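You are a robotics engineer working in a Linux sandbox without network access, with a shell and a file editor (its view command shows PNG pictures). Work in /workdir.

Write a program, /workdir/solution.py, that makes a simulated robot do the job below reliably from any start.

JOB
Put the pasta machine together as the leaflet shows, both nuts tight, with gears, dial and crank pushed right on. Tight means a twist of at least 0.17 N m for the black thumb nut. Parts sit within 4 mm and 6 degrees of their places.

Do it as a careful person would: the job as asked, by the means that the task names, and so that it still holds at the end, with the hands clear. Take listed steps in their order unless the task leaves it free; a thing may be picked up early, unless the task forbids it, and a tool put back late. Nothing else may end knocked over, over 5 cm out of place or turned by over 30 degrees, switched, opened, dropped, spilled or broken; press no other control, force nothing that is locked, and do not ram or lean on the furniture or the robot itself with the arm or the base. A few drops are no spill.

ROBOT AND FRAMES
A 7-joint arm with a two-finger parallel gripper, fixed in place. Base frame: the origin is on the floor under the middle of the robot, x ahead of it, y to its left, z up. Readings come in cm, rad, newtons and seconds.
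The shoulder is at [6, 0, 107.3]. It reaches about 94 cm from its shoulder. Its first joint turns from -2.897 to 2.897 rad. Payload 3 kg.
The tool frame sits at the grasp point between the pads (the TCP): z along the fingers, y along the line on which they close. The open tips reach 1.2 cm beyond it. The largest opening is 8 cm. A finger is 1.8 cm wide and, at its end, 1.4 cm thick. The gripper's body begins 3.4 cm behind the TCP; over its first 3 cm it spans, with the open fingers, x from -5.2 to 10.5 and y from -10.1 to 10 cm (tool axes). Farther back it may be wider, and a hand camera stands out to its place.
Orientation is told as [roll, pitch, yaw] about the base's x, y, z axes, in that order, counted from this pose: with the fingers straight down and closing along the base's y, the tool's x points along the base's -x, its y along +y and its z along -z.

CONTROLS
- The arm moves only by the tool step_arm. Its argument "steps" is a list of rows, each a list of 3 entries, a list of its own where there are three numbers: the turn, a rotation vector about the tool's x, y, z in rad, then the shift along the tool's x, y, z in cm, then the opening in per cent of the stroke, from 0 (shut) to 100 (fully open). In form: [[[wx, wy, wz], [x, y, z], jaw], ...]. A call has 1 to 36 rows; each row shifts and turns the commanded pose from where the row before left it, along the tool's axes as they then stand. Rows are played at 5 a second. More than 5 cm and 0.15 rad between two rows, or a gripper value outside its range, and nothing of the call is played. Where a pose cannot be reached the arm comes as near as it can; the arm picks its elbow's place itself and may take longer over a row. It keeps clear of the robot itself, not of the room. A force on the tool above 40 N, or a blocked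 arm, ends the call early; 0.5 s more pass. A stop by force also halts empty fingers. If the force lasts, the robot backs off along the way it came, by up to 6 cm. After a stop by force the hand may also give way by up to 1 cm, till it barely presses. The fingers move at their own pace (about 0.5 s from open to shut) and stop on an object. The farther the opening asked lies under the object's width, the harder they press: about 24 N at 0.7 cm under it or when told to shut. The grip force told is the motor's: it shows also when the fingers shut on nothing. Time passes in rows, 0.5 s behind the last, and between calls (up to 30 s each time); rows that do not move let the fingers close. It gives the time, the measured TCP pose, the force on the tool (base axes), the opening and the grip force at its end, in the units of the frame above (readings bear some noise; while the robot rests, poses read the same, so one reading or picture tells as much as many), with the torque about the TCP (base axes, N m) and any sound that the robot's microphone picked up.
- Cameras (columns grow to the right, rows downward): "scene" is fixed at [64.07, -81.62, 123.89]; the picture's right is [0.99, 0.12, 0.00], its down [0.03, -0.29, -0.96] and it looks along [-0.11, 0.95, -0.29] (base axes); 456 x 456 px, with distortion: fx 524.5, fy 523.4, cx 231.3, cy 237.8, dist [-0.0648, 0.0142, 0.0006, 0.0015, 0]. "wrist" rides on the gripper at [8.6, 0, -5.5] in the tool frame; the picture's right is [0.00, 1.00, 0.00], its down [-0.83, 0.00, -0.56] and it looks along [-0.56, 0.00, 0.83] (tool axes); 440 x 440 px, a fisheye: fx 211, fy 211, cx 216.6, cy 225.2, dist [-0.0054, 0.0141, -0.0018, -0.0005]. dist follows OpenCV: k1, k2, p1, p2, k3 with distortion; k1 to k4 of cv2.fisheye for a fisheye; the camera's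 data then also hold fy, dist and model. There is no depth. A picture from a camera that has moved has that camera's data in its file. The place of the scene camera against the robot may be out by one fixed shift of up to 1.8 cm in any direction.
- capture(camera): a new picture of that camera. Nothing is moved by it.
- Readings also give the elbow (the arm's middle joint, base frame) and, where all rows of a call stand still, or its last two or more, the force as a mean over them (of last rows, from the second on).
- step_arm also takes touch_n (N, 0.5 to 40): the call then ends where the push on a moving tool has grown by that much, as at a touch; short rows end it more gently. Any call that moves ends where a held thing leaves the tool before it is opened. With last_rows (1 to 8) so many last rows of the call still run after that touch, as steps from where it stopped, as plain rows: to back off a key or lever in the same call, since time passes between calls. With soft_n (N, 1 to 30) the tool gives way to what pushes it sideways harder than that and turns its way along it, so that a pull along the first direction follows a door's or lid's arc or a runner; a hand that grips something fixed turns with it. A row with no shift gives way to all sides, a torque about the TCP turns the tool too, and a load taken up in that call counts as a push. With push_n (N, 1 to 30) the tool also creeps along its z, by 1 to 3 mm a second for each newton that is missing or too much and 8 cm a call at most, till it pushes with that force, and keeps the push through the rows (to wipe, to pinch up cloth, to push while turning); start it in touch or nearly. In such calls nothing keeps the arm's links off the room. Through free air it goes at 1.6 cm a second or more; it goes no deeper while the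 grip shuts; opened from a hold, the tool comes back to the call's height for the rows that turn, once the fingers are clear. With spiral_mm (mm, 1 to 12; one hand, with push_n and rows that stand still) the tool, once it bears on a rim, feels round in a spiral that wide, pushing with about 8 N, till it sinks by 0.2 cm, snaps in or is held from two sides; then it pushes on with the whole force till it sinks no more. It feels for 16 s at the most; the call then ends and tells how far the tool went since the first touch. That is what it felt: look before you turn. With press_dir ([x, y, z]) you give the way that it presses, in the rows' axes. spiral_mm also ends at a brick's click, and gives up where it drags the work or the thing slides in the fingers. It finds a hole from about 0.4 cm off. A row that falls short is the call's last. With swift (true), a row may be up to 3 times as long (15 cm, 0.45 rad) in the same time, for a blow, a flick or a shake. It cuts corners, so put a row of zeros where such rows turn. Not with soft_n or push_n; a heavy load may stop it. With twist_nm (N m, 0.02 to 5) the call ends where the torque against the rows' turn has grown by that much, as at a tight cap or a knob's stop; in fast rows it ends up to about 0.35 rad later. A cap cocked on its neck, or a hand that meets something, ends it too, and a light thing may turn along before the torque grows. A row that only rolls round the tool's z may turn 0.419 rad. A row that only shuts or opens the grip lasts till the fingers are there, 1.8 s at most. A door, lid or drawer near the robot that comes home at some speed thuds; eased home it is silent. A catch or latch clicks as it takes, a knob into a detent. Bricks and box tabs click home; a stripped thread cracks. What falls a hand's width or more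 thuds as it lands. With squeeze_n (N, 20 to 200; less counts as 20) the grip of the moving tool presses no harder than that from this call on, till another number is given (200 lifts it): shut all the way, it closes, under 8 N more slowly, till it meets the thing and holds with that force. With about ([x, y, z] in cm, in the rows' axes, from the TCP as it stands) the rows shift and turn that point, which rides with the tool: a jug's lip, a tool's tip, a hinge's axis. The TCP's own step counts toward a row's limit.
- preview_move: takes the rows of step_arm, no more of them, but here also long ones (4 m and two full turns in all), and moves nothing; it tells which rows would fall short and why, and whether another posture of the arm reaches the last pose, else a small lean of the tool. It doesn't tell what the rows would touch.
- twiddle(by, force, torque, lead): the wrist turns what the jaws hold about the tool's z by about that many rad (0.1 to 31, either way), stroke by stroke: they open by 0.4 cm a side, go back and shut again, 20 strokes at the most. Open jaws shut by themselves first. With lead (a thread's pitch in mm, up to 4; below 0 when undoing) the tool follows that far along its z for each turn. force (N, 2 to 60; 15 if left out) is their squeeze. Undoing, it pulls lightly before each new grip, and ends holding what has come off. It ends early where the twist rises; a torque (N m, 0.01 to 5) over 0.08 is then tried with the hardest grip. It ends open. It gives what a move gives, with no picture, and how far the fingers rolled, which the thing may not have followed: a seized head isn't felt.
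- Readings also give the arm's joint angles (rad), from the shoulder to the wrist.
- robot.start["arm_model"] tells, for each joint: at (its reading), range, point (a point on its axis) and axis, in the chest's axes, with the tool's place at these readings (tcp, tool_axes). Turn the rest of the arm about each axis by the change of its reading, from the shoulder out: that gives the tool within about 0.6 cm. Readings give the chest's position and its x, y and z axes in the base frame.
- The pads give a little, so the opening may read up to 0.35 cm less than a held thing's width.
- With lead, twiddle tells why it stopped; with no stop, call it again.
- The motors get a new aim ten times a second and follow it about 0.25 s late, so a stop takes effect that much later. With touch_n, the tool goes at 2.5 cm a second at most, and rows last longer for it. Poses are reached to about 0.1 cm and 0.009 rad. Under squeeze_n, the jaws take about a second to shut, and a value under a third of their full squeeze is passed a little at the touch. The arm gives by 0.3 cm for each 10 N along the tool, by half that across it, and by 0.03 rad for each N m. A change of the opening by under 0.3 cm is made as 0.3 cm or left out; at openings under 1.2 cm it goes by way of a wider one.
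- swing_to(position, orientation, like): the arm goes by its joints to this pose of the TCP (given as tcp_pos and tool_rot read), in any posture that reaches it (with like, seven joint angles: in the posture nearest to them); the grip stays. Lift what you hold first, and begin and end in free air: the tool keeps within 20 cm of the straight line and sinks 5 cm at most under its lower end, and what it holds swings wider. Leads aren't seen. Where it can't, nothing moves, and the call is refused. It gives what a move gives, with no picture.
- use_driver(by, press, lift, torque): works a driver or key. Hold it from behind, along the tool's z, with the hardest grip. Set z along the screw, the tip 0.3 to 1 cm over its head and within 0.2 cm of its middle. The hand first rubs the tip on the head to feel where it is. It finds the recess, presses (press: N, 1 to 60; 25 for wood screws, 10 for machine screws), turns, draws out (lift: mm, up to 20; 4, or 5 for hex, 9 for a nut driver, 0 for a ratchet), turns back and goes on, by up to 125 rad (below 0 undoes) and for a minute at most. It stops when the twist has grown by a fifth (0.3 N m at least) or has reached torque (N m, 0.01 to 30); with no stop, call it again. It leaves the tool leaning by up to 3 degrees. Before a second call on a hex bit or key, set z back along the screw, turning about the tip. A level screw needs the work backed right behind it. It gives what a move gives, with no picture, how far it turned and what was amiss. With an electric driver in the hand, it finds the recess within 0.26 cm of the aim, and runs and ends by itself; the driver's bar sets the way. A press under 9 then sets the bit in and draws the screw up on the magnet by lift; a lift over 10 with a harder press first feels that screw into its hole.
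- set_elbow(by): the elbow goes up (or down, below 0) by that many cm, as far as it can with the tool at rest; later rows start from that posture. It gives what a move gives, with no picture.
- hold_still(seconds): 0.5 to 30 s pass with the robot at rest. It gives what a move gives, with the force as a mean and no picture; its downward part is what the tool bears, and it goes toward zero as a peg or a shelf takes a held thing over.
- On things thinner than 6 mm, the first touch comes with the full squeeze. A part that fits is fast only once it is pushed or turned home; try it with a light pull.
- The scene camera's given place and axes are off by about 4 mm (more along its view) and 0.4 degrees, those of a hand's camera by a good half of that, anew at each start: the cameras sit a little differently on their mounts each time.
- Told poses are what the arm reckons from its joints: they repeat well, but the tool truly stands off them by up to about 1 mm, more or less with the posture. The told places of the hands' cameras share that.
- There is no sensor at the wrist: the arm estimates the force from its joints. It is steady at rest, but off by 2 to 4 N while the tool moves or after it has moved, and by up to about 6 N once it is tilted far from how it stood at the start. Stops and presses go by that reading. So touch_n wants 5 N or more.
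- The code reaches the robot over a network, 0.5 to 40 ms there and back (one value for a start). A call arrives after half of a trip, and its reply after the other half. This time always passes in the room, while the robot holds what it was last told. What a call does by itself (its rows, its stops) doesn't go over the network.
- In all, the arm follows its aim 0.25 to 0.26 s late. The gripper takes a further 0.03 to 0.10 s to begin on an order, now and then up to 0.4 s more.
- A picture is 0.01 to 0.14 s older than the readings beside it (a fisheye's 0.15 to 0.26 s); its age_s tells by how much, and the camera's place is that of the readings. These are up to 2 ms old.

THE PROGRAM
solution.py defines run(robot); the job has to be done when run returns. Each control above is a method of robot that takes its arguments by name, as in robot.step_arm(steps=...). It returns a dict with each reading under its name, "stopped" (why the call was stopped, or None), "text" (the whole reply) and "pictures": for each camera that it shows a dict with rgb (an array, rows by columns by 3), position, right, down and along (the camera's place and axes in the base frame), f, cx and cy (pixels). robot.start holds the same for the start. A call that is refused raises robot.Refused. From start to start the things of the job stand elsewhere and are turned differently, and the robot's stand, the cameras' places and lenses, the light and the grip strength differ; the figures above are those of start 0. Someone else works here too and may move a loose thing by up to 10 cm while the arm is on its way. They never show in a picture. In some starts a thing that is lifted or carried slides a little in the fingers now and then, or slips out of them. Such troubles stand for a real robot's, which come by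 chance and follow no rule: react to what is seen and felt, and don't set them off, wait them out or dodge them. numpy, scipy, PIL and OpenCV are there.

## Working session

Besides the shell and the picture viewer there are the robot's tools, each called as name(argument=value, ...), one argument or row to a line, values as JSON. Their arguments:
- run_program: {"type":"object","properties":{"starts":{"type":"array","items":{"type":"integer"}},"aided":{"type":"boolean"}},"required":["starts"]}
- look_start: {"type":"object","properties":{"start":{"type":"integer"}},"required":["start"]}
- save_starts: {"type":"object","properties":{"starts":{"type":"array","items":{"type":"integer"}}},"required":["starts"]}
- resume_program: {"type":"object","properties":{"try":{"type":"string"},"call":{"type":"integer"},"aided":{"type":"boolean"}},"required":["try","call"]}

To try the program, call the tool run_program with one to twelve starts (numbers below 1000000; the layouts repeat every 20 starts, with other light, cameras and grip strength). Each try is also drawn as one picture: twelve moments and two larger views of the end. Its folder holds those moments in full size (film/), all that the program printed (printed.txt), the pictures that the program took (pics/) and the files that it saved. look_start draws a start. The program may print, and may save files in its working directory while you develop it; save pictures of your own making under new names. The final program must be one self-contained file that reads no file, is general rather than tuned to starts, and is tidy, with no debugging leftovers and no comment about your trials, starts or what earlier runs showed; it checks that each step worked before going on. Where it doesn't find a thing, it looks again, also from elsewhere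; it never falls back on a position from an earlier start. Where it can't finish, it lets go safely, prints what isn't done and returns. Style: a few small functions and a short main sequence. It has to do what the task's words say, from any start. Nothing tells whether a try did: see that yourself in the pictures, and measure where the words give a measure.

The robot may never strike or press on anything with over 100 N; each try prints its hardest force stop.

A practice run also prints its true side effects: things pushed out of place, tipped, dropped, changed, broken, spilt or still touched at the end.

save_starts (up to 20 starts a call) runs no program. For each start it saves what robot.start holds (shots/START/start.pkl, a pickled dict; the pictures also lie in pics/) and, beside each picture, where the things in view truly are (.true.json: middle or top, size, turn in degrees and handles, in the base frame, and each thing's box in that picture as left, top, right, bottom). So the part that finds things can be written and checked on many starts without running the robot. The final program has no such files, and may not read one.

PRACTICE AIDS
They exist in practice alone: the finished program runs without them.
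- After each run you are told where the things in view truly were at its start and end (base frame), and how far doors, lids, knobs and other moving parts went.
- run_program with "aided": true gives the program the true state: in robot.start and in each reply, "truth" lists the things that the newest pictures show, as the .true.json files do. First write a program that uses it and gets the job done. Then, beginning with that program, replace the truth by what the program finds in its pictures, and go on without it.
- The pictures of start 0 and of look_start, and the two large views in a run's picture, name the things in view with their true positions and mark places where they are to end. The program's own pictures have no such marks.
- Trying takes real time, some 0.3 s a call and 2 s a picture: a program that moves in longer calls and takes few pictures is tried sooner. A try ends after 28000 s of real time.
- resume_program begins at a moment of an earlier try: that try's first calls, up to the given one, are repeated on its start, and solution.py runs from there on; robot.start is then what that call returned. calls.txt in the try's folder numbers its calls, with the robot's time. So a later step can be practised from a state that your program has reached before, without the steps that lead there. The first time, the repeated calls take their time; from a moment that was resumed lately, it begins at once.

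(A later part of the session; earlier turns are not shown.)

View /workdir/runs/039_start605/film.png

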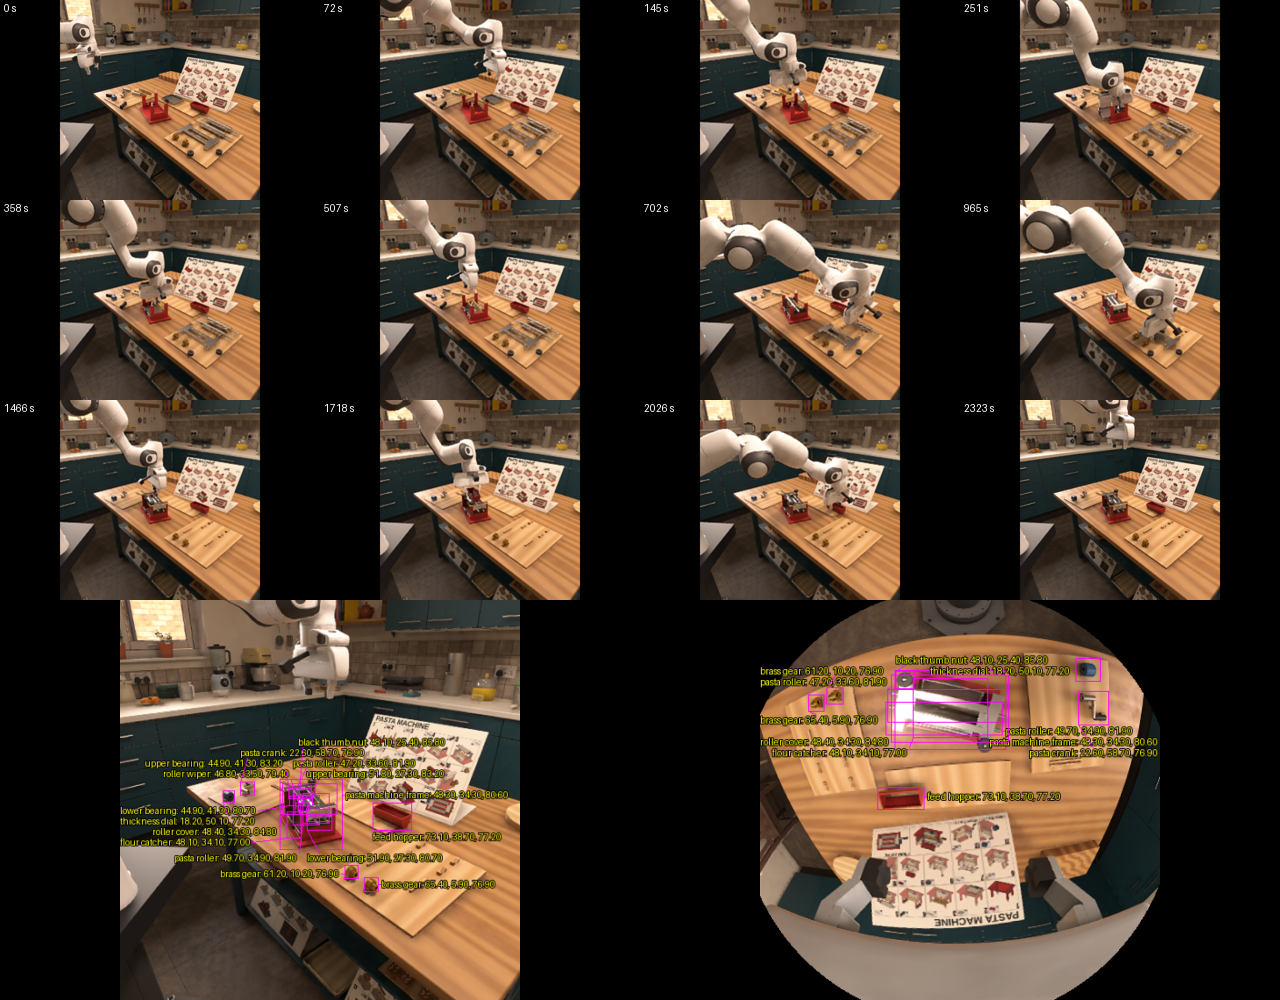

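```bash
cd /workdir; cat src/h_job.py src/i_work.py src/z_main.py
```

```text
# ---------------------------------------------------------------- looking round

def viewpoint(eye, heading, pitch=0):
    """The tool pose that puts the camera at the eye, as nearly as the arm's reach allows."""
    attitude = turn(Z * heading) @ turn(Y * pitch) @ DOWN
    values = polar(pose(eye - apply(attitude, MOUNT[:3, 3])) @ attitude)
    values[0], values[3] = np.clip(values[0], 32 + 21 * max(0, -values[5]), 74), np.clip(values[3], -1.8, 3.4)
    return cartesian(values)


def bearing(place):
    return np.arctan2(*(place - SHOULDER)[1::-1])


class Bench:
    """What is known of the things on the table."""

    def __init__(self, robot):
        self.arm = Arm(robot)
        self.frame, self.level, self.tours = None, TABLE, 0
        self.mounted, self.loose, self.stands, self.leaflet = [], [], [], []
        self.homes = []     # the parts as they lay when taken from the table
        self.spots = []     # bare places on the table
        self.misses = []    # the kinds and places that were reached for in vain

    @property
    def facing(self):
        """The direction of the frame's rollers."""
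        return self.frame.pose[:3, 0]

    def others(self, *parts):
        return [thing for thing in [self.frame, *self.mounted, *self.loose] if thing not in parts]

    def obstacles(self, part):
        return self.others(part) + self.stands + self.leaflet

    def known(self, kind, *parts):
        """The things that a part of a kind can't lie in; what is laid out on a board may come very near the leaflet."""
        margin = pose(2 * Y * (kind in LAID_OUT))
        return self.others(*parts) + [Thing(sheet.kind, sheet.pose @ margin) for sheet in self.leaflet]

    def glance(self, eye, heading, pitch=0):
        self.arm.opening = 8
        self.arm.travel(viewpoint(eye, heading, pitch))
        return self.arm.look()

    def frame_glance(self, eye, heading, pitch=0):
        return self.glance(apply(self.frame.pose, eye), rotvec(self.frame.pose)[2] + heading * DEGREE, pitch)

    def frame_views(self, x):
        return [self.frame_glance((x, -12, 22.5), 90), self.frame_glance((x + np.copysign(8, x), 0, 22.5), 90)]

    def sight_frame(self):
        """Looks round till it sees the frame. Returns its rough place."""
        views = [self.arm.look()]
        for heading in (0, 0.9, -0.9, 0.45, -0.45, None):
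            for frame in search(FRAME, Chart(views, SHOULDER + 30 * X, 65), [], 0 * X):
                return frame.place
            if heading is not None:
                views.append(self.glance(apply(turn(Z * heading, SHOULDER), (32, 0, 5)), heading))
        raise Setback("the frame is not in sight")

    def seek_frame(self, place):
        """Finds the frame near a place, its front toward the robot. Returns its pose and the views."""
        outward = unit((place - SHOULDER) * (1, 1, 0))
        views = [self.glance(place + 32 * Z - back * outward, bearing(place)) for back in (16, 4)]
        for frame in search(FRAME, Chart(views, place, 24), [], 0 * X):
            heading = rotvec(frame.pose)[2] + np.pi * (frame.pose[:3, 1] @ outward < 0)
            return turn(Z * heading, np.r_[frame.place[:2], self.level]), views
        raise Setback("the frame is not in sight")

    def find_frame(self):
        """Finds the frame, and on it the camera's true mount."""
        place, views = self.seek_frame(self.sight_frame())
        self.frame = Thing(FRAME, place)
        views += [self.frame_glance((-3, -1, 25), 20, 0.35), self.frame_glance((0, -16, 21), 90, -0.45),
                  self.frame_glance((3, 0, 25), 180, 0.35)]
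        results = [calibrate(place @ pose((x, y, 0)), views) for x, y in ((0, 0), (0.5, 0.5), (-0.5, -0.5))]
        scores, place, mount = max(results, key=lambda result: sum(result[0]))
        if min(scores) < max(0.35, 0.7 * max(scores)):
            raise Setback("the frame has moved")
        self.frame.pose, self.arm.mount, self.level = place, mount, place[2, 3]

    def shift_frame(self, place):
        for thing in [*self.mounted, self.frame]:
            thing.pose = place @ inv(self.frame.pose) @ thing.pose

    def refit_frame(self, views, *hiding):
        """Follows small moves of the frame, and larger ones if two views show them."""
        frame = Thing(FRAME, turn(Z * rotvec(self.frame.pose)[2], np.r_[self.frame.place[:2], self.level]))
        for slide in (0.4, 0.9)[:len(views)]:
            if frame.score < 0.55:
                refit(frame, views, self.mounted + list(hiding), [0.1, 0.1, 0.01, 1e-4, 1e-4, 0.01],
                      [slide, slide, 0, 0, 0, slide / 10])
        self.frame.score = frame.score
        if frame.score < 0.35:
            raise Setback("the frame is not where it was")
        self.shift_frame(frame.pose)

    def check_frame(self):
        """Makes sure of the frame's place, and follows it if it has been moved."""
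        try:
            self.refit_frame(self.frame_views(0))
        except Setback:
            self.shift_frame(self.seek_frame(self.frame.place)[0])
            self.refit_frame(self.frame_views(0))

    def doubt(self, part):
        """How often a part has been reached for in vain at this place."""
        return sum(kind is part.kind and norm(place - part.place) < 2 for kind, place in self.misses)

    def search_frame(self, kind, views, others):
        """Good matches for a kind in or on the frame."""
        charts = [Chart(views, self.frame.place, 16, TABLE + height) for height in (2, 4.5, 7.5, 10)]
        return [thing for chart in charts for thing in search(kind, chart, others, self.facing, enough=0)
                if thing.score > 0.55]

    def tour(self):
        """Looks the table over, each time from other places. Returns the chart."""
        places = [(x, -20) for x in (0, -21, -42)] + [(x, 3) for x in (-42, -21, 0, 21, 42)] + [(42, -20), (21, -20)]
        aside, ahead = [(0, 0), (10, -9), (-10, 6), (5, -4)][self.tours % 4]
        views = [self.frame_glance((x + aside, y + ahead, 28 - 4 * bool(self.tours)), 90) for x, y in places]
        self.tours += 1
        return Chart(views, self.frame.place, 60)

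    def take_stock(self, chart):
        """Finds all the parts, the leaflet and the bare places in a chart."""
        self.loose, self.leaflet = [], []
        for stock in (LAID_OUT, STREWN):
            for kind, count in stock.items():
                self.loose += search(kind, chart, self.others() + self.leaflet, self.facing, count, enough=count)
            self.leaflet = self.leaflet or find_leaflet(chart, self.frame, self.loose)
        self.stands = [Thing(Kind(f"{part.kind.name} stand", "", Solid(*part.kind.fixture)), part.pose)
                       for part in self.loose if part.kind.fixture]
        self.spots = find_spots(Chart(chart.views, self.frame.place, 60, TABLE - 1.6), self.others())

    def survey(self):
        self.take_stock(self.tour())

    def seek(self, kind):
        """Looks anew for the loose parts of a kind; places where they were reached for in vain count less."""
        chart, self.loose = self.tour(), [part for part in self.loose if part.kind is not kind]
        wanted = {**LAID_OUT, **STREWN}[kind] - sum(part.kind is kind for part in self.mounted)
        others = self.known(kind)
        found = search(kind, chart, others, self.facing, wanted + bool(self.misses), enough=wanted)
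        if sum(part.score > 0.6 and not self.doubt(part) for part in found) < wanted:
            found += self.search_frame(kind, chart.views, others)
        for part in sorted(found, key=lambda part: 0.12 * self.doubt(part) - part.score):
            if wanted and apart(part, self.loose):
                self.loose.append(part)
                wanted -= 1

    def locate(self, part):
        """Looks closely for a part round where it was last seen. Returns the views."""
        heading, others = bearing(part.place), self.known(part.kind, part)
        views = [self.glance(apply(turn(Z * heading, part.place * (1, 1, 0)), (back, side, TABLE + 22.5)), heading)
                 for back, side in ((-13, -7), (-3, 7))]
        fallen = [pose(-fall * Z) @ part.pose for fall in np.arange(part.bottom - TABLE - 0.4, 1, -0.8)]
        chart = Chart(views, part.place, 13 + part.shape.radius)
        found = search(part.kind, chart, others, self.facing, hints=[part.pose, *fallen])
        if part.kind in LAID_OUT and not any(thing.score > 0.7 for thing in found):
            found += search(part.kind, chart, others, 0 * X)
        if norm(part.place[:2] - self.frame.place[:2]) < 16 and not any(thing.score > 0.7 for thing in found):
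            found += self.search_frame(part.kind, views, others)
        if not found or best(found).score < 0.45:
            self.loose.remove(part)
            raise Setback(f"the {part.kind.name} is not where it was")
        part.pose, part.score = levelled(best(found)), best(found).score
        return views

    def inspect(self, part, step):
        """Looks closely at a part on the frame; on a shaft it can only slide and spin. Returns the views."""
        views, local = self.frame_views(step.seat[0]), inv(self.frame.pose) @ part.pose
        self.refit_frame(views, part)
        self.measure_seat(part, step, local, views)
        return views

    def measure_seat(self, part, step, local, views):
        others, free = self.others(part), np.r_[X + Y, Z] if part.kind is CATCHER else np.ones(6)
        if step.gap:
            local = turn(tipping(local[:3, 0], X), (local[0, 3], *step.seat[1:])) @ pose(rotation=local[:3, :3])
            free = np.r_[X, X * (part.kind is CRANK)]
        part.pose = self.frame.pose @ local
        if part.kind is CRANK:
            starts = [part.pose @ pose(back * X) @ spin for back in (0, -0.5) for spin in spun(X, 10)]
            part.pose = best(Thing(CRANK, *fit(part.shape, start, views, others, [0.2, 0.1, 0.1, 0.2, 0.02, 0.02]))
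                             for start in starts).pose
        refit(part, views, others, [0.1] * 3 + [0.01] * 3, free * np.repeat([0.4, 0.5 / part.shape.radius], 3),
              pose(part.place, self.frame.pose[:3, :3]))
        part.score *= min(1, 0.3 + 2 * tint(part, views, others))

    def offset(self, part, step):
        """How far a part is from its seat, in the frame's axes."""
        return apply(inv(self.frame.pose), part.place) - step.seat


# ---------------------------------------------------------------- the work

ATTEMPTS = 8


class Fitter(Bench):
    """Takes the parts and mounts them."""

    held = None     # the part in the fingers
    grip = None
    hold = None     # its pose in the tool frame

    def plan_seat(self, part, step, obstacles=None):
        spins = spun(X) if part.kind is CRANK else part.kind.twins
        ends = [self.frame.pose @ pose(step.seat + drop) @ spin for drop in step.drops for spin in spins]
        fees = np.repeat(norm(step.drops, axis=1), len(spins))
        return plan(part, ends, fees, self.frame.pose[:3, :3] @ step.way, obstacles or self.obstacles(part))

    def berths(self, part):
        """Free poses in which a part may be put down, and a fee for each: the more upright, the less.

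        The hand can't turn a part by a full quarter on the table, so it may let go of it a little aslant.
        """
        def free(place, things, gap):
            return all(overlap(Thing(kind, pose(lift * Z) @ place), thing) < -gap
                       for thing, lift in product(things, (0, 1.5, 3)))

        kind, obstacles = part.kind, self.obstacles(part)
        homes = [home for home in self.homes if home.kind is kind and home.tilt < 0.3
                 and norm(home.place - part.place) > 2 and free(home.pose, self.others(part), -0.1)]
        options = [(home.pose @ twin, 0.0) for home, twin in product(homes, kind.twins)]
        slants = (0, -0.262, 0.262) if part.tilt > 0.5 else (0,)
        for spot, up, heading in product(self.spots * (kind is not WIPER), kind.ups, np.arange(8) * np.pi / 4):
            level = Thing(kind, resting(kind, up, heading, spot))
            if level.tilt < part.tilt + 0.5 and free(level.pose, obstacles, 0.4):
                options += [(resting(kind, apply(turn(Y * slant), up), heading, spot),
                             0.5 + 2 * level.tilt + abs(slant)) for slant in slants]
        return map(np.array, zip(*options or [(part.pose, np.inf)]))

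    def plan_detour(self, part, step):
        """A plan to put a part down more upright, or where it can next be set more upright or be mounted."""
        (ends, fees), obstacles, tried = self.berths(part), self.obstacles(part), []
        while len(tried) < 24 and (detour := plan(part, ends, fees, 3 * Z, obstacles)):
            moved = Thing(part.kind, detour.end)
            if (moved.tilt < part.tilt - 0.5 or self.plan_seat(moved, step, obstacles)
                    or plan(moved, ends, np.where(fees < 2 * moved.tilt, 0, np.inf), 3 * Z, obstacles)):
                return detour
            fees[(ends == detour.end).all((1, 2))] = np.inf
            tried.append(detour)
        return tried[len(self.homes) % len(tried)] if tried else None

    def take(self, part, plan, views):
        """Grips a part as planned and lifts it."""
        arm, grip, others = self.arm, plan.grip, self.others(part)
        arm.opening = min(8, grip.width + 0.6 + min(1.4, 2 * max(0, plan.room - 0.3)))
        arm.travel(plan.start @ grip.tool @ pose(-4 * Z))
        view = arm.look()
        part.pose, _ = fit(part.shape, plan.start, [*views, view], others, [0.15] * 3 + [0.02] * 3, 0.3)
        faded = self.doubt(part) < 2 and tint(part, [view], others) < 0.5 * tint(part, views, others)
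        if faded and fit(part.shape, part.pose, [view], others, [0.01] * 6, 0.2)[1] < 0.45:
            raise Setback(f"the {part.kind.name} has moved")
        self.grip = grip
        arm.feel(part.pose @ grip.tool @ pose(-1.2 * Z))
        if arm.reply["stopped"] or arm.feel(part.pose @ grip.tool, stride=0.7) > 1.2:
            raise Setback("something is in the way")
        if arm.reply["stopped"]:
            arm.shift(0.1 * Z)
        arm.jaws(0)
        if not max(0.12, grip.width - 0.45) < arm.width < grip.width + 0.25:
            raise Setback(f"the {part.kind.name} is not in the fingers")
        arm.least = max(0.06, grip.width - 0.8)
        miss = inv(arm.tool) @ part.pose @ grip.tool
        self.held, self.hold = part, turn(rotvec(miss) * Y, miss[:3, 3] * (X + Z)) @ inv(grip.tool)
        if part.bottom < BOARD + 1.5 and norm(part.place - self.frame.place) > 17:
            self.homes.append(Thing(part.kind, part.pose))
        self.misses.clear()
        arm.shift(3 * Z)

    def carry(self, place):
        groups = [group for group in ([self.frame, *self.mounted], self.leaflet) if group]
        hulls = [Solid(loft(*(thing.corners for thing in group)), spacing=9) for group in groups]
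        self.arm.travel(place @ inv(self.hold), apply(self.hold, self.held.shape.skin), hulls)

    def measure_hold(self):
        """Measures how the part sits in the fingers, between which it may have slid. Returns the view."""
        part, view, tool = self.held, self.arm.look(), self.arm.tool
        spread = [0.05, 0.02, 0.05, 0.03 if part.kind is CRANK else 0.003, 0.002, 0.003]
        part.pose = tool @ self.hold
        refit(part, [view], self.others(part), spread, [0.3, 0, 0.3, 0, 0.07, 0], tool)
        if part.score > 0.33:
            self.hold = inv(tool) @ part.pose
        return view

    def track(self, views):
        """Takes one more picture, and measures the held part and the frame, which the part may come to hide."""
        views.append(self.measure_hold())
        if self.held.score < 0.33 and len(views) == 1:
            raise Setback(f"the {self.held.kind.name} does not sit in the fingers as it should")
        with suppress(*[Setback] * (len(views) > 1)):
            self.refit_frame(views[-2:], self.held)

    def holding_at(self, spot):
        """The tool pose that brings the held part to a pose in the frame."""
        return self.frame.pose @ spot @ inv(self.hold)

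    def lacking(self, end, out):
        return ((inv(self.frame.pose) @ self.arm.tool @ self.hold)[:3, 3] - end[:3, 3]) @ out

    def insert(self, end, step):
        """Carries the held part to the frame and slides it in. The cover hides the frame, so it is first held aside."""
        arm, out, end = self.arm, unit(step.way), inv(self.frame.pose) @ end
        short = (end[:3, 3] - step.seat) @ out
        entry = pose(step.way - short * out) @ end
        goal = pose((0 if short > 0.3 else -0.4) * out) @ end
        lookout = pose(LEAD * out - 8 * Y * (step.kind is COVER)) @ entry
        self.carry(self.frame.pose @ lookout)
        for number in range(3):
            views = []
            for _ in range(2):
                self.track(views)
                arm.reach(self.holding_at(entry))
            aside = pose(X * np.sign(step.seat[0]) * (step.kind is LOWER) * (0.1 + 0.06 * number))
            via = [self.holding_at(aside @ pose(-2.5 * out) @ entry)] if step.kind is LOWER else []
            arm.ease(self.holding_at(aside @ goal), via)
            if self.lacking(end, out) > step.slack:
                arm.grope(self.frame.pose[:3, :3] @ -out)
            if self.lacking(end, out) < step.slack:
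                return
            arm.shift(self.frame.pose[:3, :3] @ out * (norm(step.way) + 1 - short - self.lacking(end, out)))
            arm.reach(self.holding_at(lookout))
        raise Setback(f"the {step.kind.name} does not go in")

    def let_go(self):
        self.held.pose, self.held, self.arm.least = self.arm.tool @ self.hold, None, 0
        self.arm.jaws(min(8, self.grip.width + 0.7))
        self.arm.feel(self.arm.aim @ pose(-4 * Z))

    def put_down(self, end):
        self.carry(pose(3 * Z) @ end)
        self.measure_hold()
        self.arm.reach(pose(1.5 * Z) @ end @ inv(self.hold))
        self.arm.ease(pose(-0.4 * Z) @ end @ inv(self.hold))
        self.let_go()

    def stand_up(self, wiper, views):
        """Sets a flat wiper on its edge, if it can: lets it tip off a stand's side and squeezes it against that."""
        arm, obstacles = self.arm, self.obstacles(wiper)
        rails = [stand.pose @ spin for stand in self.stands if stand.kind.name == "wiper stand" for spin in HALF_TURN]
        options = [(rail, rail @ pose((x, 0.95, 0.25)) @ spin @ DOWN, 0.05 * abs(x))
                   for rail, x, spin in product(rails, (0, -3, 3), HALF_TURN)]
        for rail, tool, _ in sorted(options, key=lambda option: effort(option[1]) + option[2]):
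            ends = [rail @ pose((0, 1.15, -0.05)) @ spin @ turn(X * np.pi / 2) for spin in HALF_TURN]
            free = effort(tool) < np.inf and room(tool, 3.3, 3 * Z, obstacles, TABLE) > TIGHT
            if detour := free and plan(wiper, ends, 0, 3 * Z, obstacles):
                self.take(wiper, detour, views)
                self.put_down(detour.end)
                arm.opening = 3.9
                arm.travel(tool)
                for opening in (3.5, 3.1, 2.7, 2.3, 1.8, 2.6):
                    arm.opening = opening
                    arm.follow([pose(rail[:3, 1] * (opening - 3.9) / 2) @ tool] * 2)
                arm.shift(3 * Z)
                return True
        return False

    def set_aside(self, part, step, views):
        """Puts a part down so that it can be gripped better, if it can."""
        if part.kind is WIPER and part.tilt > 0.5:
            return self.stand_up(part, views)
        if detour := self.plan_detour(part, step):
            self.take(part, detour, views)
            self.put_down(detour.end)
        return bool(detour)

    def push(self, part, point, direction, travel, gap=0):
        """Pushes a part along with the finger tips till they are at a point. Returns whether there was room."""
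        arm, obstacles = self.arm, [thing for thing in self.obstacles(part) if not gap or thing.kind is not part.kind]
        if not (choice := plan_push(point, direction, travel, gap, obstacles)):
            return False
        tool, rest = choice
        start = pose(-(travel + 1.2) * direction) @ tool
        arm.opening = gap
        arm.travel(start @ pose(-3 * Z))
        arm.reach(start)
        arm.ease(pose((0.4 - rest) * direction) @ tool)
        if gap and (tool - arm.tool)[:3, 3] @ direction > 0.5 + rest:
            arm.grope(direction)
        part.pose = pose(direction * min(travel, travel + (arm.tool - tool)[:3, 3] @ direction)) @ part.pose
        arm.shift(-1.5 * direction)
        arm.shift(4 * Z)
        return True

    def push_home(self, part, step):
        back, way = step.shove
        point, direction = apply(self.frame.pose, np.add(step.seat, back)), self.frame.pose[:3, :3] @ way
        if not self.push(part, point, direction, -self.offset(part, step) @ way, step.gap):
            raise Setback(f"there is no room to push the {part.kind.name}")

    def nudge(self, part):
        """Slides a part that can't be gripped toward more room and an easier reach, if it can."""
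        def comfort(place):
            return min(25, norm(place - self.frame.place)) - max(12, abs(norm((place - SHOULDER)[:2]) - 55))

        def free(shift):
            path = [Thing(part.kind, pose(share * shift + 0.2 * Z) @ part.pose) for share in (0.25, 0.5, 0.75, 1)]
            return all(overlap(moved, thing) < 0.15 for moved, thing in product(path, self.obstacles(part)))

        shifts = [shift for far in (8, 4.5) for shift in rod(Z, [0], far)
                  if comfort(part.place + shift) >= comfort(part.place)]
        for shift in sorted(shifts, key=lambda shift: -comfort(part.place + shift)):
            depths = part.corners @ unit(shift)
            back = part.corners[depths < depths.min() + 0.4].mean(0) * (1, 1, 0) + Z * (part.bottom + 0.55)
            if free(shift) and self.push(part, back + shift, unit(shift), norm(shift)):
                return True
        return False

    def tighten(self, nut):
        """Screws a nut down its stud till it is felt to be tight, and gives it a last, firmer twist."""
        arm = self.arm
        start = cartesian(np.r_[polar(pose(np.r_[nut.place[:2], self.level + 12.4]) @ DOWN)[:3], 0.8, 0, 0, 0])
        arm.opening = 3.6
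        arm.travel(start)
        for _ in range(8):
            if arm.screw(12.5, 0.2):
                arm.screw(2, 0.3)
                nut.pose = pose(np.r_[nut.place[:2], self.level + 11.3])
                return arm.shift(3 * Z)
            if arm.width < 2.5:
                nut.score = 0
                break
            arm.follow([cartesian(np.r_[polar(start)[:3], polar(arm.tool)[3], 0, 0, 0])])
        raise Setback("the thumb nut does not get tight")

    def settle(self, part, step):
        """Checks whether a part is seated, and screws or pushes it on where that is the way.

        A nut is always screwed on, and the crank, which swings when it is let go, is always pushed.
        A nut whose wheel sinks right down to the cover is upside down.
        """
        pending = part.kind in (NUT, CRANK)
        for _ in range(4):
            self.inspect(part, step)
            off = self.offset(part, step)
            short, across = (-off @ step.shove[1], norm(np.cross(off, step.shove[1]))) if step.shove else (0, norm(off))
            if part.kind is NUT and short < -0.25 and part.tilt < 0.5:
                part.pose = part.pose @ turn(X * np.pi, 0.64 * Z)
            seen = part.score > (0.25 if part.kind is GEAR else 0.35)
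            if not seen or across > (0.7 if step.shove else 0.35) or (part.tilt > 0.5 and not step.gap):
                return False
            if -0.45 < short < 0.27 and across < 0.5 and not pending:
                return True
            if part.kind is NUT:
                self.tighten(part)
            else:
                self.push_home(part, step)
            pending = False

    def choose(self, step):
        """The loose part for a step: the one that is at its seat already, or else the nearest that can be taken."""
        if len(self.misses) % 3 == 2 or not any(part.kind is step.kind for part in self.loose):
            self.seek(step.kind)
        parts = [part for part in self.loose if part.kind is step.kind]
        if not parts:
            raise Setback(f"the {step.kind.name} is not in sight")
        away = {part: norm(self.offset(part, step)) for part in parts}
        return min(parts, key=lambda part: (away[part] > 8, self.doubt(part), not self.plan_seat(part, step),
                                            away[part]))

    def fetch(self, part, step):
        """Takes up the part for a step, first setting it down elsewhere if needed. Returns where it is to go."""
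        for _ in range(4):
            on_frame = norm(self.offset(part, step)) < 4.5 and part.score > 0.45
            views = self.inspect(part, step) if on_frame else self.locate(part)
            self.misses.append((part.kind, part.place))
            if direct := self.plan_seat(part, step):
                self.take(part, direct, views)
                return direct.end
            if not (self.set_aside(part, step, views) or self.doubt(part) > 1 and self.nudge(part)):
                break
        raise Setback(f"the {part.kind.name} can't be gripped as it lies")

    def install(self, step):
        """Carries out a step. A part that was lost over its seat is first looked for there."""
        part = self.choose(step)
        if not part.score and not step.shove and norm(self.offset(part, step)[:2]) < 8:
            part.pose = self.frame.pose @ pose(step.seat)
        elif not part.score:
            self.locate(part)
        if norm(self.offset(part, step)) > 4.5 or not self.settle(part, step):
            self.insert(self.fetch(part, step), step)
            self.let_go()
            if not self.settle(part, step):
                raise Setback(f"the {part.kind.name} is not seated")
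        part.pose = pose(apply(self.frame.pose, step.seat), part.pose[:3, :3])
        self.loose.remove(part)
        self.mounted.append(part)

    def review(self, step):
        """Checks a mounted part again, and mounts it anew if it has come off."""
        for part in [part for part in self.mounted if part.kind is step.kind and norm(self.offset(part, step)) < 1]:
            self.mounted.remove(part)
            self.loose.append(part)
        self.install(step)

    def park(self, part):
        """Puts the held part down at the best free place."""
        part.pose = self.arm.tool @ self.hold
        grip, (ends, fees) = Grip(inv(self.hold), self.grip.width, 0), self.berths(part)
        ends, fees = np.vstack([ends @ twin for twin in part.kind.twins]), np.tile(fees, len(part.kind.twins))
        choice = roomiest(grip, ends, effort(ends @ grip.tool) + fees, 3 * Z, self.obstacles(part), TABLE)
        unturned = pose(self.spots[0] - np.r_[part.place[:2], part.bottom]) @ part.pose
        self.put_down(choice[1] if choice[0] < np.inf else unturned)

    def free_hand(self):
        """Puts down what is in the fingers, if need be on whatever lies below, or notes where it was lost."""
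        arm = self.arm
        if self.held and arm.least:
            with suppress(Setback):
                self.park(self.held)
        if self.held and arm.least:
            arm.feel(pose(-20 * Z) @ arm.aim)
            self.let_go()
        if part := self.held:
            part.pose, part.score, self.held = arm.tool @ self.hold, 0, None
        arm.jaws(min(8, arm.width + 0.7))
        arm.feel(arm.aim @ pose(-4 * Z))

    def attempt(self, action):
        """Tries an action, clearing up after each setback. Returns whether it worked."""
        for number in range(ATTEMPTS):
            try:
                if number:
                    self.free_hand()
                if number and self.tours:
                    self.check_frame()
                action()
                return True
            except (Setback, self.arm.robot.Refused) as setback:
                print(f"Setback: {setback}")
                if self.grip:
                    self.grip.cost += 0.1
        return False

    def withdraw(self):
        """Ends with empty fingers, well clear of the machine."""
        for _ in range(3):
            with suppress(Setback, self.arm.robot.Refused):
                self.free_hand()
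                break
        self.arm.shift(8 * Z)


def run(robot):
    fitter = Fitter(robot)
    tasks = [("finding the frame", fitter.find_frame), ("finding the parts", fitter.survey)]
    tasks += [(f"mounting the {step.kind.name}", partial(fitter.install, step)) for step in STEPS]
    tasks += [(f"checking the {step.kind.name}", partial(fitter.review, step)) for step in STEPS[-5:]]
    while tasks and fitter.attempt(tasks[0][1]):
        tasks.pop(0)
    fitter.withdraw()
    print("Not done: " + ", ".join(name for name, _ in tasks) if tasks else "The pasta machine is put together.")
```

```bash
cd /workdir; cat src/g_steps.py; cat dev/lib.py; ls dev | tr '\n' ' '
```

```text
# ---------------------------------------------------------------- the leaflet's steps

@dataclass
class Step:
    kind: Kind
    seat: tuple                     # where the part belongs in the frame
    way: np.ndarray                 # from where it is let go to just clear of what it slides into
    drops: tuple = (0 * X,)         # where it may be let go, from its seat; fingers push it the rest of the way
    shove: tuple = ()               # the point of it that they push on, and the direction
    gap: float = 0                  # their opening, to pass a shaft
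    slack: float = 0.3              # how far short of there a light push may leave it


def shaft_step(kind, x, y, back):
    """A part that is pushed onto a roller's shaft by its back."""
    out = np.sign(x) * X
    return Step(kind, (x, y, 7.42), 2.9 * out, [short * out for short in (0, 0.5, 1, 1.55)], (back * X, -out), 1.2, 0.5)


STEPS = [
    Step(CATCHER, (0, 0, 1.2), 4.2 * Z, [-3.6 * Y], ((0, -5.6, 1.6), Y), slack=0.6),
    Step(WIPER, (0, 1.8, 4.9), 1.6 * Z), Step(WIPER, (0, -1.8, 4.9), 1.6 * Z),
    Step(LOWER, (-7.8, 0, 6.25), 5.3 * Z), Step(LOWER, (7.8, 0, 6.25), 5.3 * Z),
    Step(ROLLER, (0, -1.35, 7.42), 1.4 * Z), Step(ROLLER, (0, 1.35, 7.42), 1.4 * Z, [0 * Z, 0.55 * Z, 0.85 * Z]),
    Step(UPPER, (-7.8, 0, 8.75), 2.8 * Z), Step(UPPER, (7.8, 0, 8.75), 2.8 * Z),
    Step(COVER, (0, 0, 10.31), 2.4 * Z),
    *(Step(NUT, stud + 11.3 * Z, 1.9 * Z, shove=(0.8 * Z, -Z), slack=0.9) for stud in STUDS),
    Step(HOPPER, (0, 0, 11.7), 1.1 * Z),
    shaft_step(GEAR, 9.55, 1.35, 1.1), shaft_step(GEAR, 9.55, -1.35, 1.1),
    shaft_step(DIAL, -10.07, 1.35, -1.4), shaft_step(CRANK, -12.5, -1.35, 0.1),
]


import glob,pickle,time,sys
for _f in sorted(glob.glob('/workdir/src/[a-y]_*.py')): exec(compile(open(_f).read(),_f,'exec'))
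np.set_printoptions(suppress=True,precision=3,linewidth=170)
def sheet(ims,cols,out='/workdir/v/a.png'):
    ims=list(ims)
    while len(ims)%cols: ims.append(ims[0]*0)
    cv2.imwrite(out,np.vstack([np.hstack(ims[j:j+cols]) for j in range(0,len(ims),cols)])[...,::-1])
exec(open('/workdir/dev/draw.py').read())
KINDS={'pasta machine frame':FRAME,'flour catcher':CATCHER,'roller wiper':WIPER,'pasta roller':ROLLER,'roller cover':COVER,'feed hopper':HOPPER,'brass gear':GEAR,'thickness dial':DIAL,'pasta crank':CRANK,'lower bearing':LOWER,'upper bearing':UPPER}
def truth_things(T):
    out=[]
    for t in T:
        k=KINDS.get(t['name'])
        if k is None: continue
        yaw=t['yaw']+{ROLLER:90,GEAR:180,DIAL:180,CRANK:90}.get(k,0)
        P=turn(Z*yaw*DEGREE,t['centre'])@pose({FRAME:(0,0,-6.1),CATCHER:(0,.3,-1.3),CRANK:(0,-2.4,0)}.get(k,(0,0,0)))
        th=Thing(k,P); th.tilt=t['tilt']; out.append(th)
    return out
def why(p,ends,way,obs,F,steepest=1.15):
    import collections
    floor=min(BOARD,apply(p.pose,p.shape.corners)[:,2].min())
    for label,places,w,fl in (('take',p.pose@np.array(p.kind.twins),3*Z,floor),('leave',np.array(ends),way,TABLE)):
        rows=[]
        for gi,g in enumerate(grips(p.kind)):
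            for P in places:
                T=P@g.tool; lean=np.degrees(np.arccos(np.clip(-T[2,2],-1,1)))
                if lean<62: rows.append((lean+g.cost*30,gi,T,g))
        rows.sort(key=lambda r:r[0]); out=[]
        for c,gi,T,g in rows[:why.n]:
            e=effort(T); L=inv(F)@T; worst=min([(room(T,g.width,w,[o],fl-9),o.kind.name[:5]) for o in obs]+[(room(T,g.width,w,[],fl),'floor')])
            out.append('g%d l%s c%s e%.1f %.2f %s'%(gi,np.degrees(np.arcsin(-L[:2,2])).round().astype(int),L[:2,0].round().astype(int),e,*worst))
        print('   ',label,'; '.join(out))
why.n=8
def load_views(run):
    D=pickle.load(open(run+'/views.pkl','rb'))
    return {n:View(p,w,D['mount']) for n,p,w,t in D['views']},{n:t for n,p,w,t in D['views']},D
ALLK={k.name:k for k in [FRAME,*LAID_OUT,*STREWN]}
def load_state(run,tag):
    S=pickle.load(open(run+'/states.pkl','rb'))[tag]
    dec=lambda e:Thing(ALLK[e[0]] if e[2] is None else Kind(e[0],'',Solid(*e[2],spacing=.5)),e[1])
    b=Fitter.__new__(Fitter); b.homes=[dec(e) for e in S.get("homes",[])]; b.spots=S.get("spots",[]); b.level=S.get("level"); b.surveys=1; b.frame=Thing(FRAME,S['frame']); b.mounted,b.loose,b.fixed=([dec(e) for e in S[k]] for k in ('mounted','loose','fixed'))
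    b.stands=[t for t in b.fixed if t.kind.name.endswith('stand')]; b.leaflet=[t for t in b.fixed if not t.kind.name.endswith('stand')]; b.misses=[]
    return b
from scipy.spatial import cKDTree
def dimfit(build,params,groups,free=None,iters=8,spread=(.3,.3,.3,.01,.01,.03),prior=.15,reach0=3):
    "groups: [views,pose,others]; refines params (dict) and poses"
    names=list(free or params); P=dict(params); spread=np.array(spread)
    starts=[g[1].copy() for g in groups]
    for it in range(iters):
        S=build(**P); tree=cKDTree(np.hstack([S.edges[0],abs(S.edges[1])*3,(S.edges[2]+S.edges[3])*.3])); D=[]
        for n in names:
            S2=build(**{**P,n:P[n]+.004}); t2=cKDTree(np.hstack([S2.edges[0],abs(S2.edges[1])*3,(S2.edges[2]+S2.edges[3])*.3]))
            d=S2.edges[0][t2.query(tree.data)[1]]-S.edges[0]; d-=S.edges[1]*dot(d,S.edges[1])[:,None]; d[norm(d,axis=1)>.012]=0; D.append(d/.004)
        D=np.array(D); pt=cKDTree(S.edges[0]); N=len(names)+6*len(groups); H=np.zeros((N,N)); g=np.zeros(N); k=len(names); W=[]
        for gi,(views,T,others) in enumerate(groups):
            idx=np.r_[0:k,k+6*gi:k+6*gi+6]
            for v,o in outlines(views,S,T,others):
                pts=apply(T,o[0]); off,sl,w=v.edges(pts,o[1]@T[:3,:3].T,max(1.5,reach0*(1-it/(iters-2)))); sl_l=sl@T[:3,:3]
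                J=np.hstack([(D[:,pt.query(o[0])[1]]*sl_l).sum(-1).T,sl_l,np.cross(o[0],sl_l)])
                H[np.ix_(idx,idx)]+=J.T*w@J/3; g[idx]+=J.T*w@off/3; W.append(w.mean())
            M=inv(starts[gi])@T; H[idx[k:],idx[k:]]+=spread**-2; g[idx[k:]]-=np.r_[M[:3,3],rotvec(M)]/spread**2
        H[range(k),range(k)]+=prior**-2; g[:k]-=np.array([P[n]-params[n] for n in names])/prior**2
        x=np.linalg.solve(H,g)
        for n,d in zip(names,x): P[n]+=d
        for gi,G in enumerate(groups): s=x[k+6*gi:k+6*gi+6]; G[1]=G[1]@turn(s[3:],s[:3])
    sd=np.sqrt(np.diag(inv(H)))
    print(' '.join('%s=%.3f(%.3f)'%(n,P[n],s) for n,s in zip(names,sd)),'w %.3f'%np.mean(W)); return P
def allstates(run): return pickle.load(open(run+'/states.pkl','rb'))
def topview(b,run=None,out=None,half=55,extra=()):
    "chart of the first survey with known things drawn"
    V,T,D=load_views(run); S=allstates(run); n0=S[min(S)]['call']; views=[V[n] for n in sorted(V) if n<n0][-10:]
    ch=Chart(views,b.frame.place,half,TABLE-1.2); im=np.ascontiguousarray(sum(w[...,None]*v.sample(p) for v,p,w in zip(ch.views,ch.pixels,ch.weights)).clip(0,255).astype(np.uint8))
    px=lambda P:((np.asarray(P)[...,:2]-ch.grid[0,0,:2])/CELL).astype(np.int32)
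    for t in b.others()+b.fixed+list(extra):
        for pc in t.shape.pieces: cv2.polylines(im,[cv2.convexHull(px(apply(t.pose,pc)))],True,(0,255,0) if t not in b.fixed else (255,0,255),1)
    for i,s in enumerate(b.spots): cv2.putText(im,str(i),tuple(map(int,px(s)+(-4,-4))),0,.4,(0,0,255),1,bottomLeftOrigin=True)
    return im[::-1]
import json
def load_pics(run):
    "views from a run's saved pictures (nominal mount)"
    out={}
    for f in sorted(glob.glob(run+'/pics/*_wrist.json')):
        p=json.load(open(f)); p['rgb']=cv2.imread(f[:-4]+'png')[...,::-1]; out[int(f.split('/')[-1].split('_')[0])]=p
    return out
D14.pkl _state.py arm1.py base0.py build.sh cal9.pkl cam.py draw.py drops.py drops.sh e1.py e2.py e3.py e4.py e5.py e6.py e7.py ed.py f1.pkl f1.py f107.pkl f2.pkl f2.py f3.py f4.py final_037.py final_039.py fit0.py geo.py hooks.py lib.py mont.py o1.txt o2.txt ov.py resume.sh s1.py show.sh src_023 src_030 src_033 src_034 src_036 src_036b src_037 src_038 story.sh sum.sh sv.py sv_009_start16.pkl sv_009_start2.pkl sv_009_start8.pkl sv_020_start22.pkl sv_023_start25.pkl sv_023_start30.pkl sv_023_start41.pkl sv_023_start56.pkl t1.py t10.py t11.py t12.py t13.py t14.py t15.py t16.py t17.py t18.py t19.py t2.py t20.py t21.py t22.py t23.py t24.py t25.py t26.py t27.py t28.py t29.py t3.py t30.py t31.py t32.py t33.py t34.py t35.py t36.py t37.py t38.py t39.py t4.py t40.py t41.py t42.py t43.py t44.py t45.py t46.py t47.py t48.py t49.py t5.py t50.py t51.py t52.py t53.py t54.py t55.py t56.py t57.py t58.py t59.py t6.py t60.py t61.py t62.py t63.py t64.py t65.py t66.py t7.py t8.py t9.py u1.py u2.py u3.py undef.py x1.py x2.py x3.py x4.py x5.py x6.py x9.py y1.py 
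```

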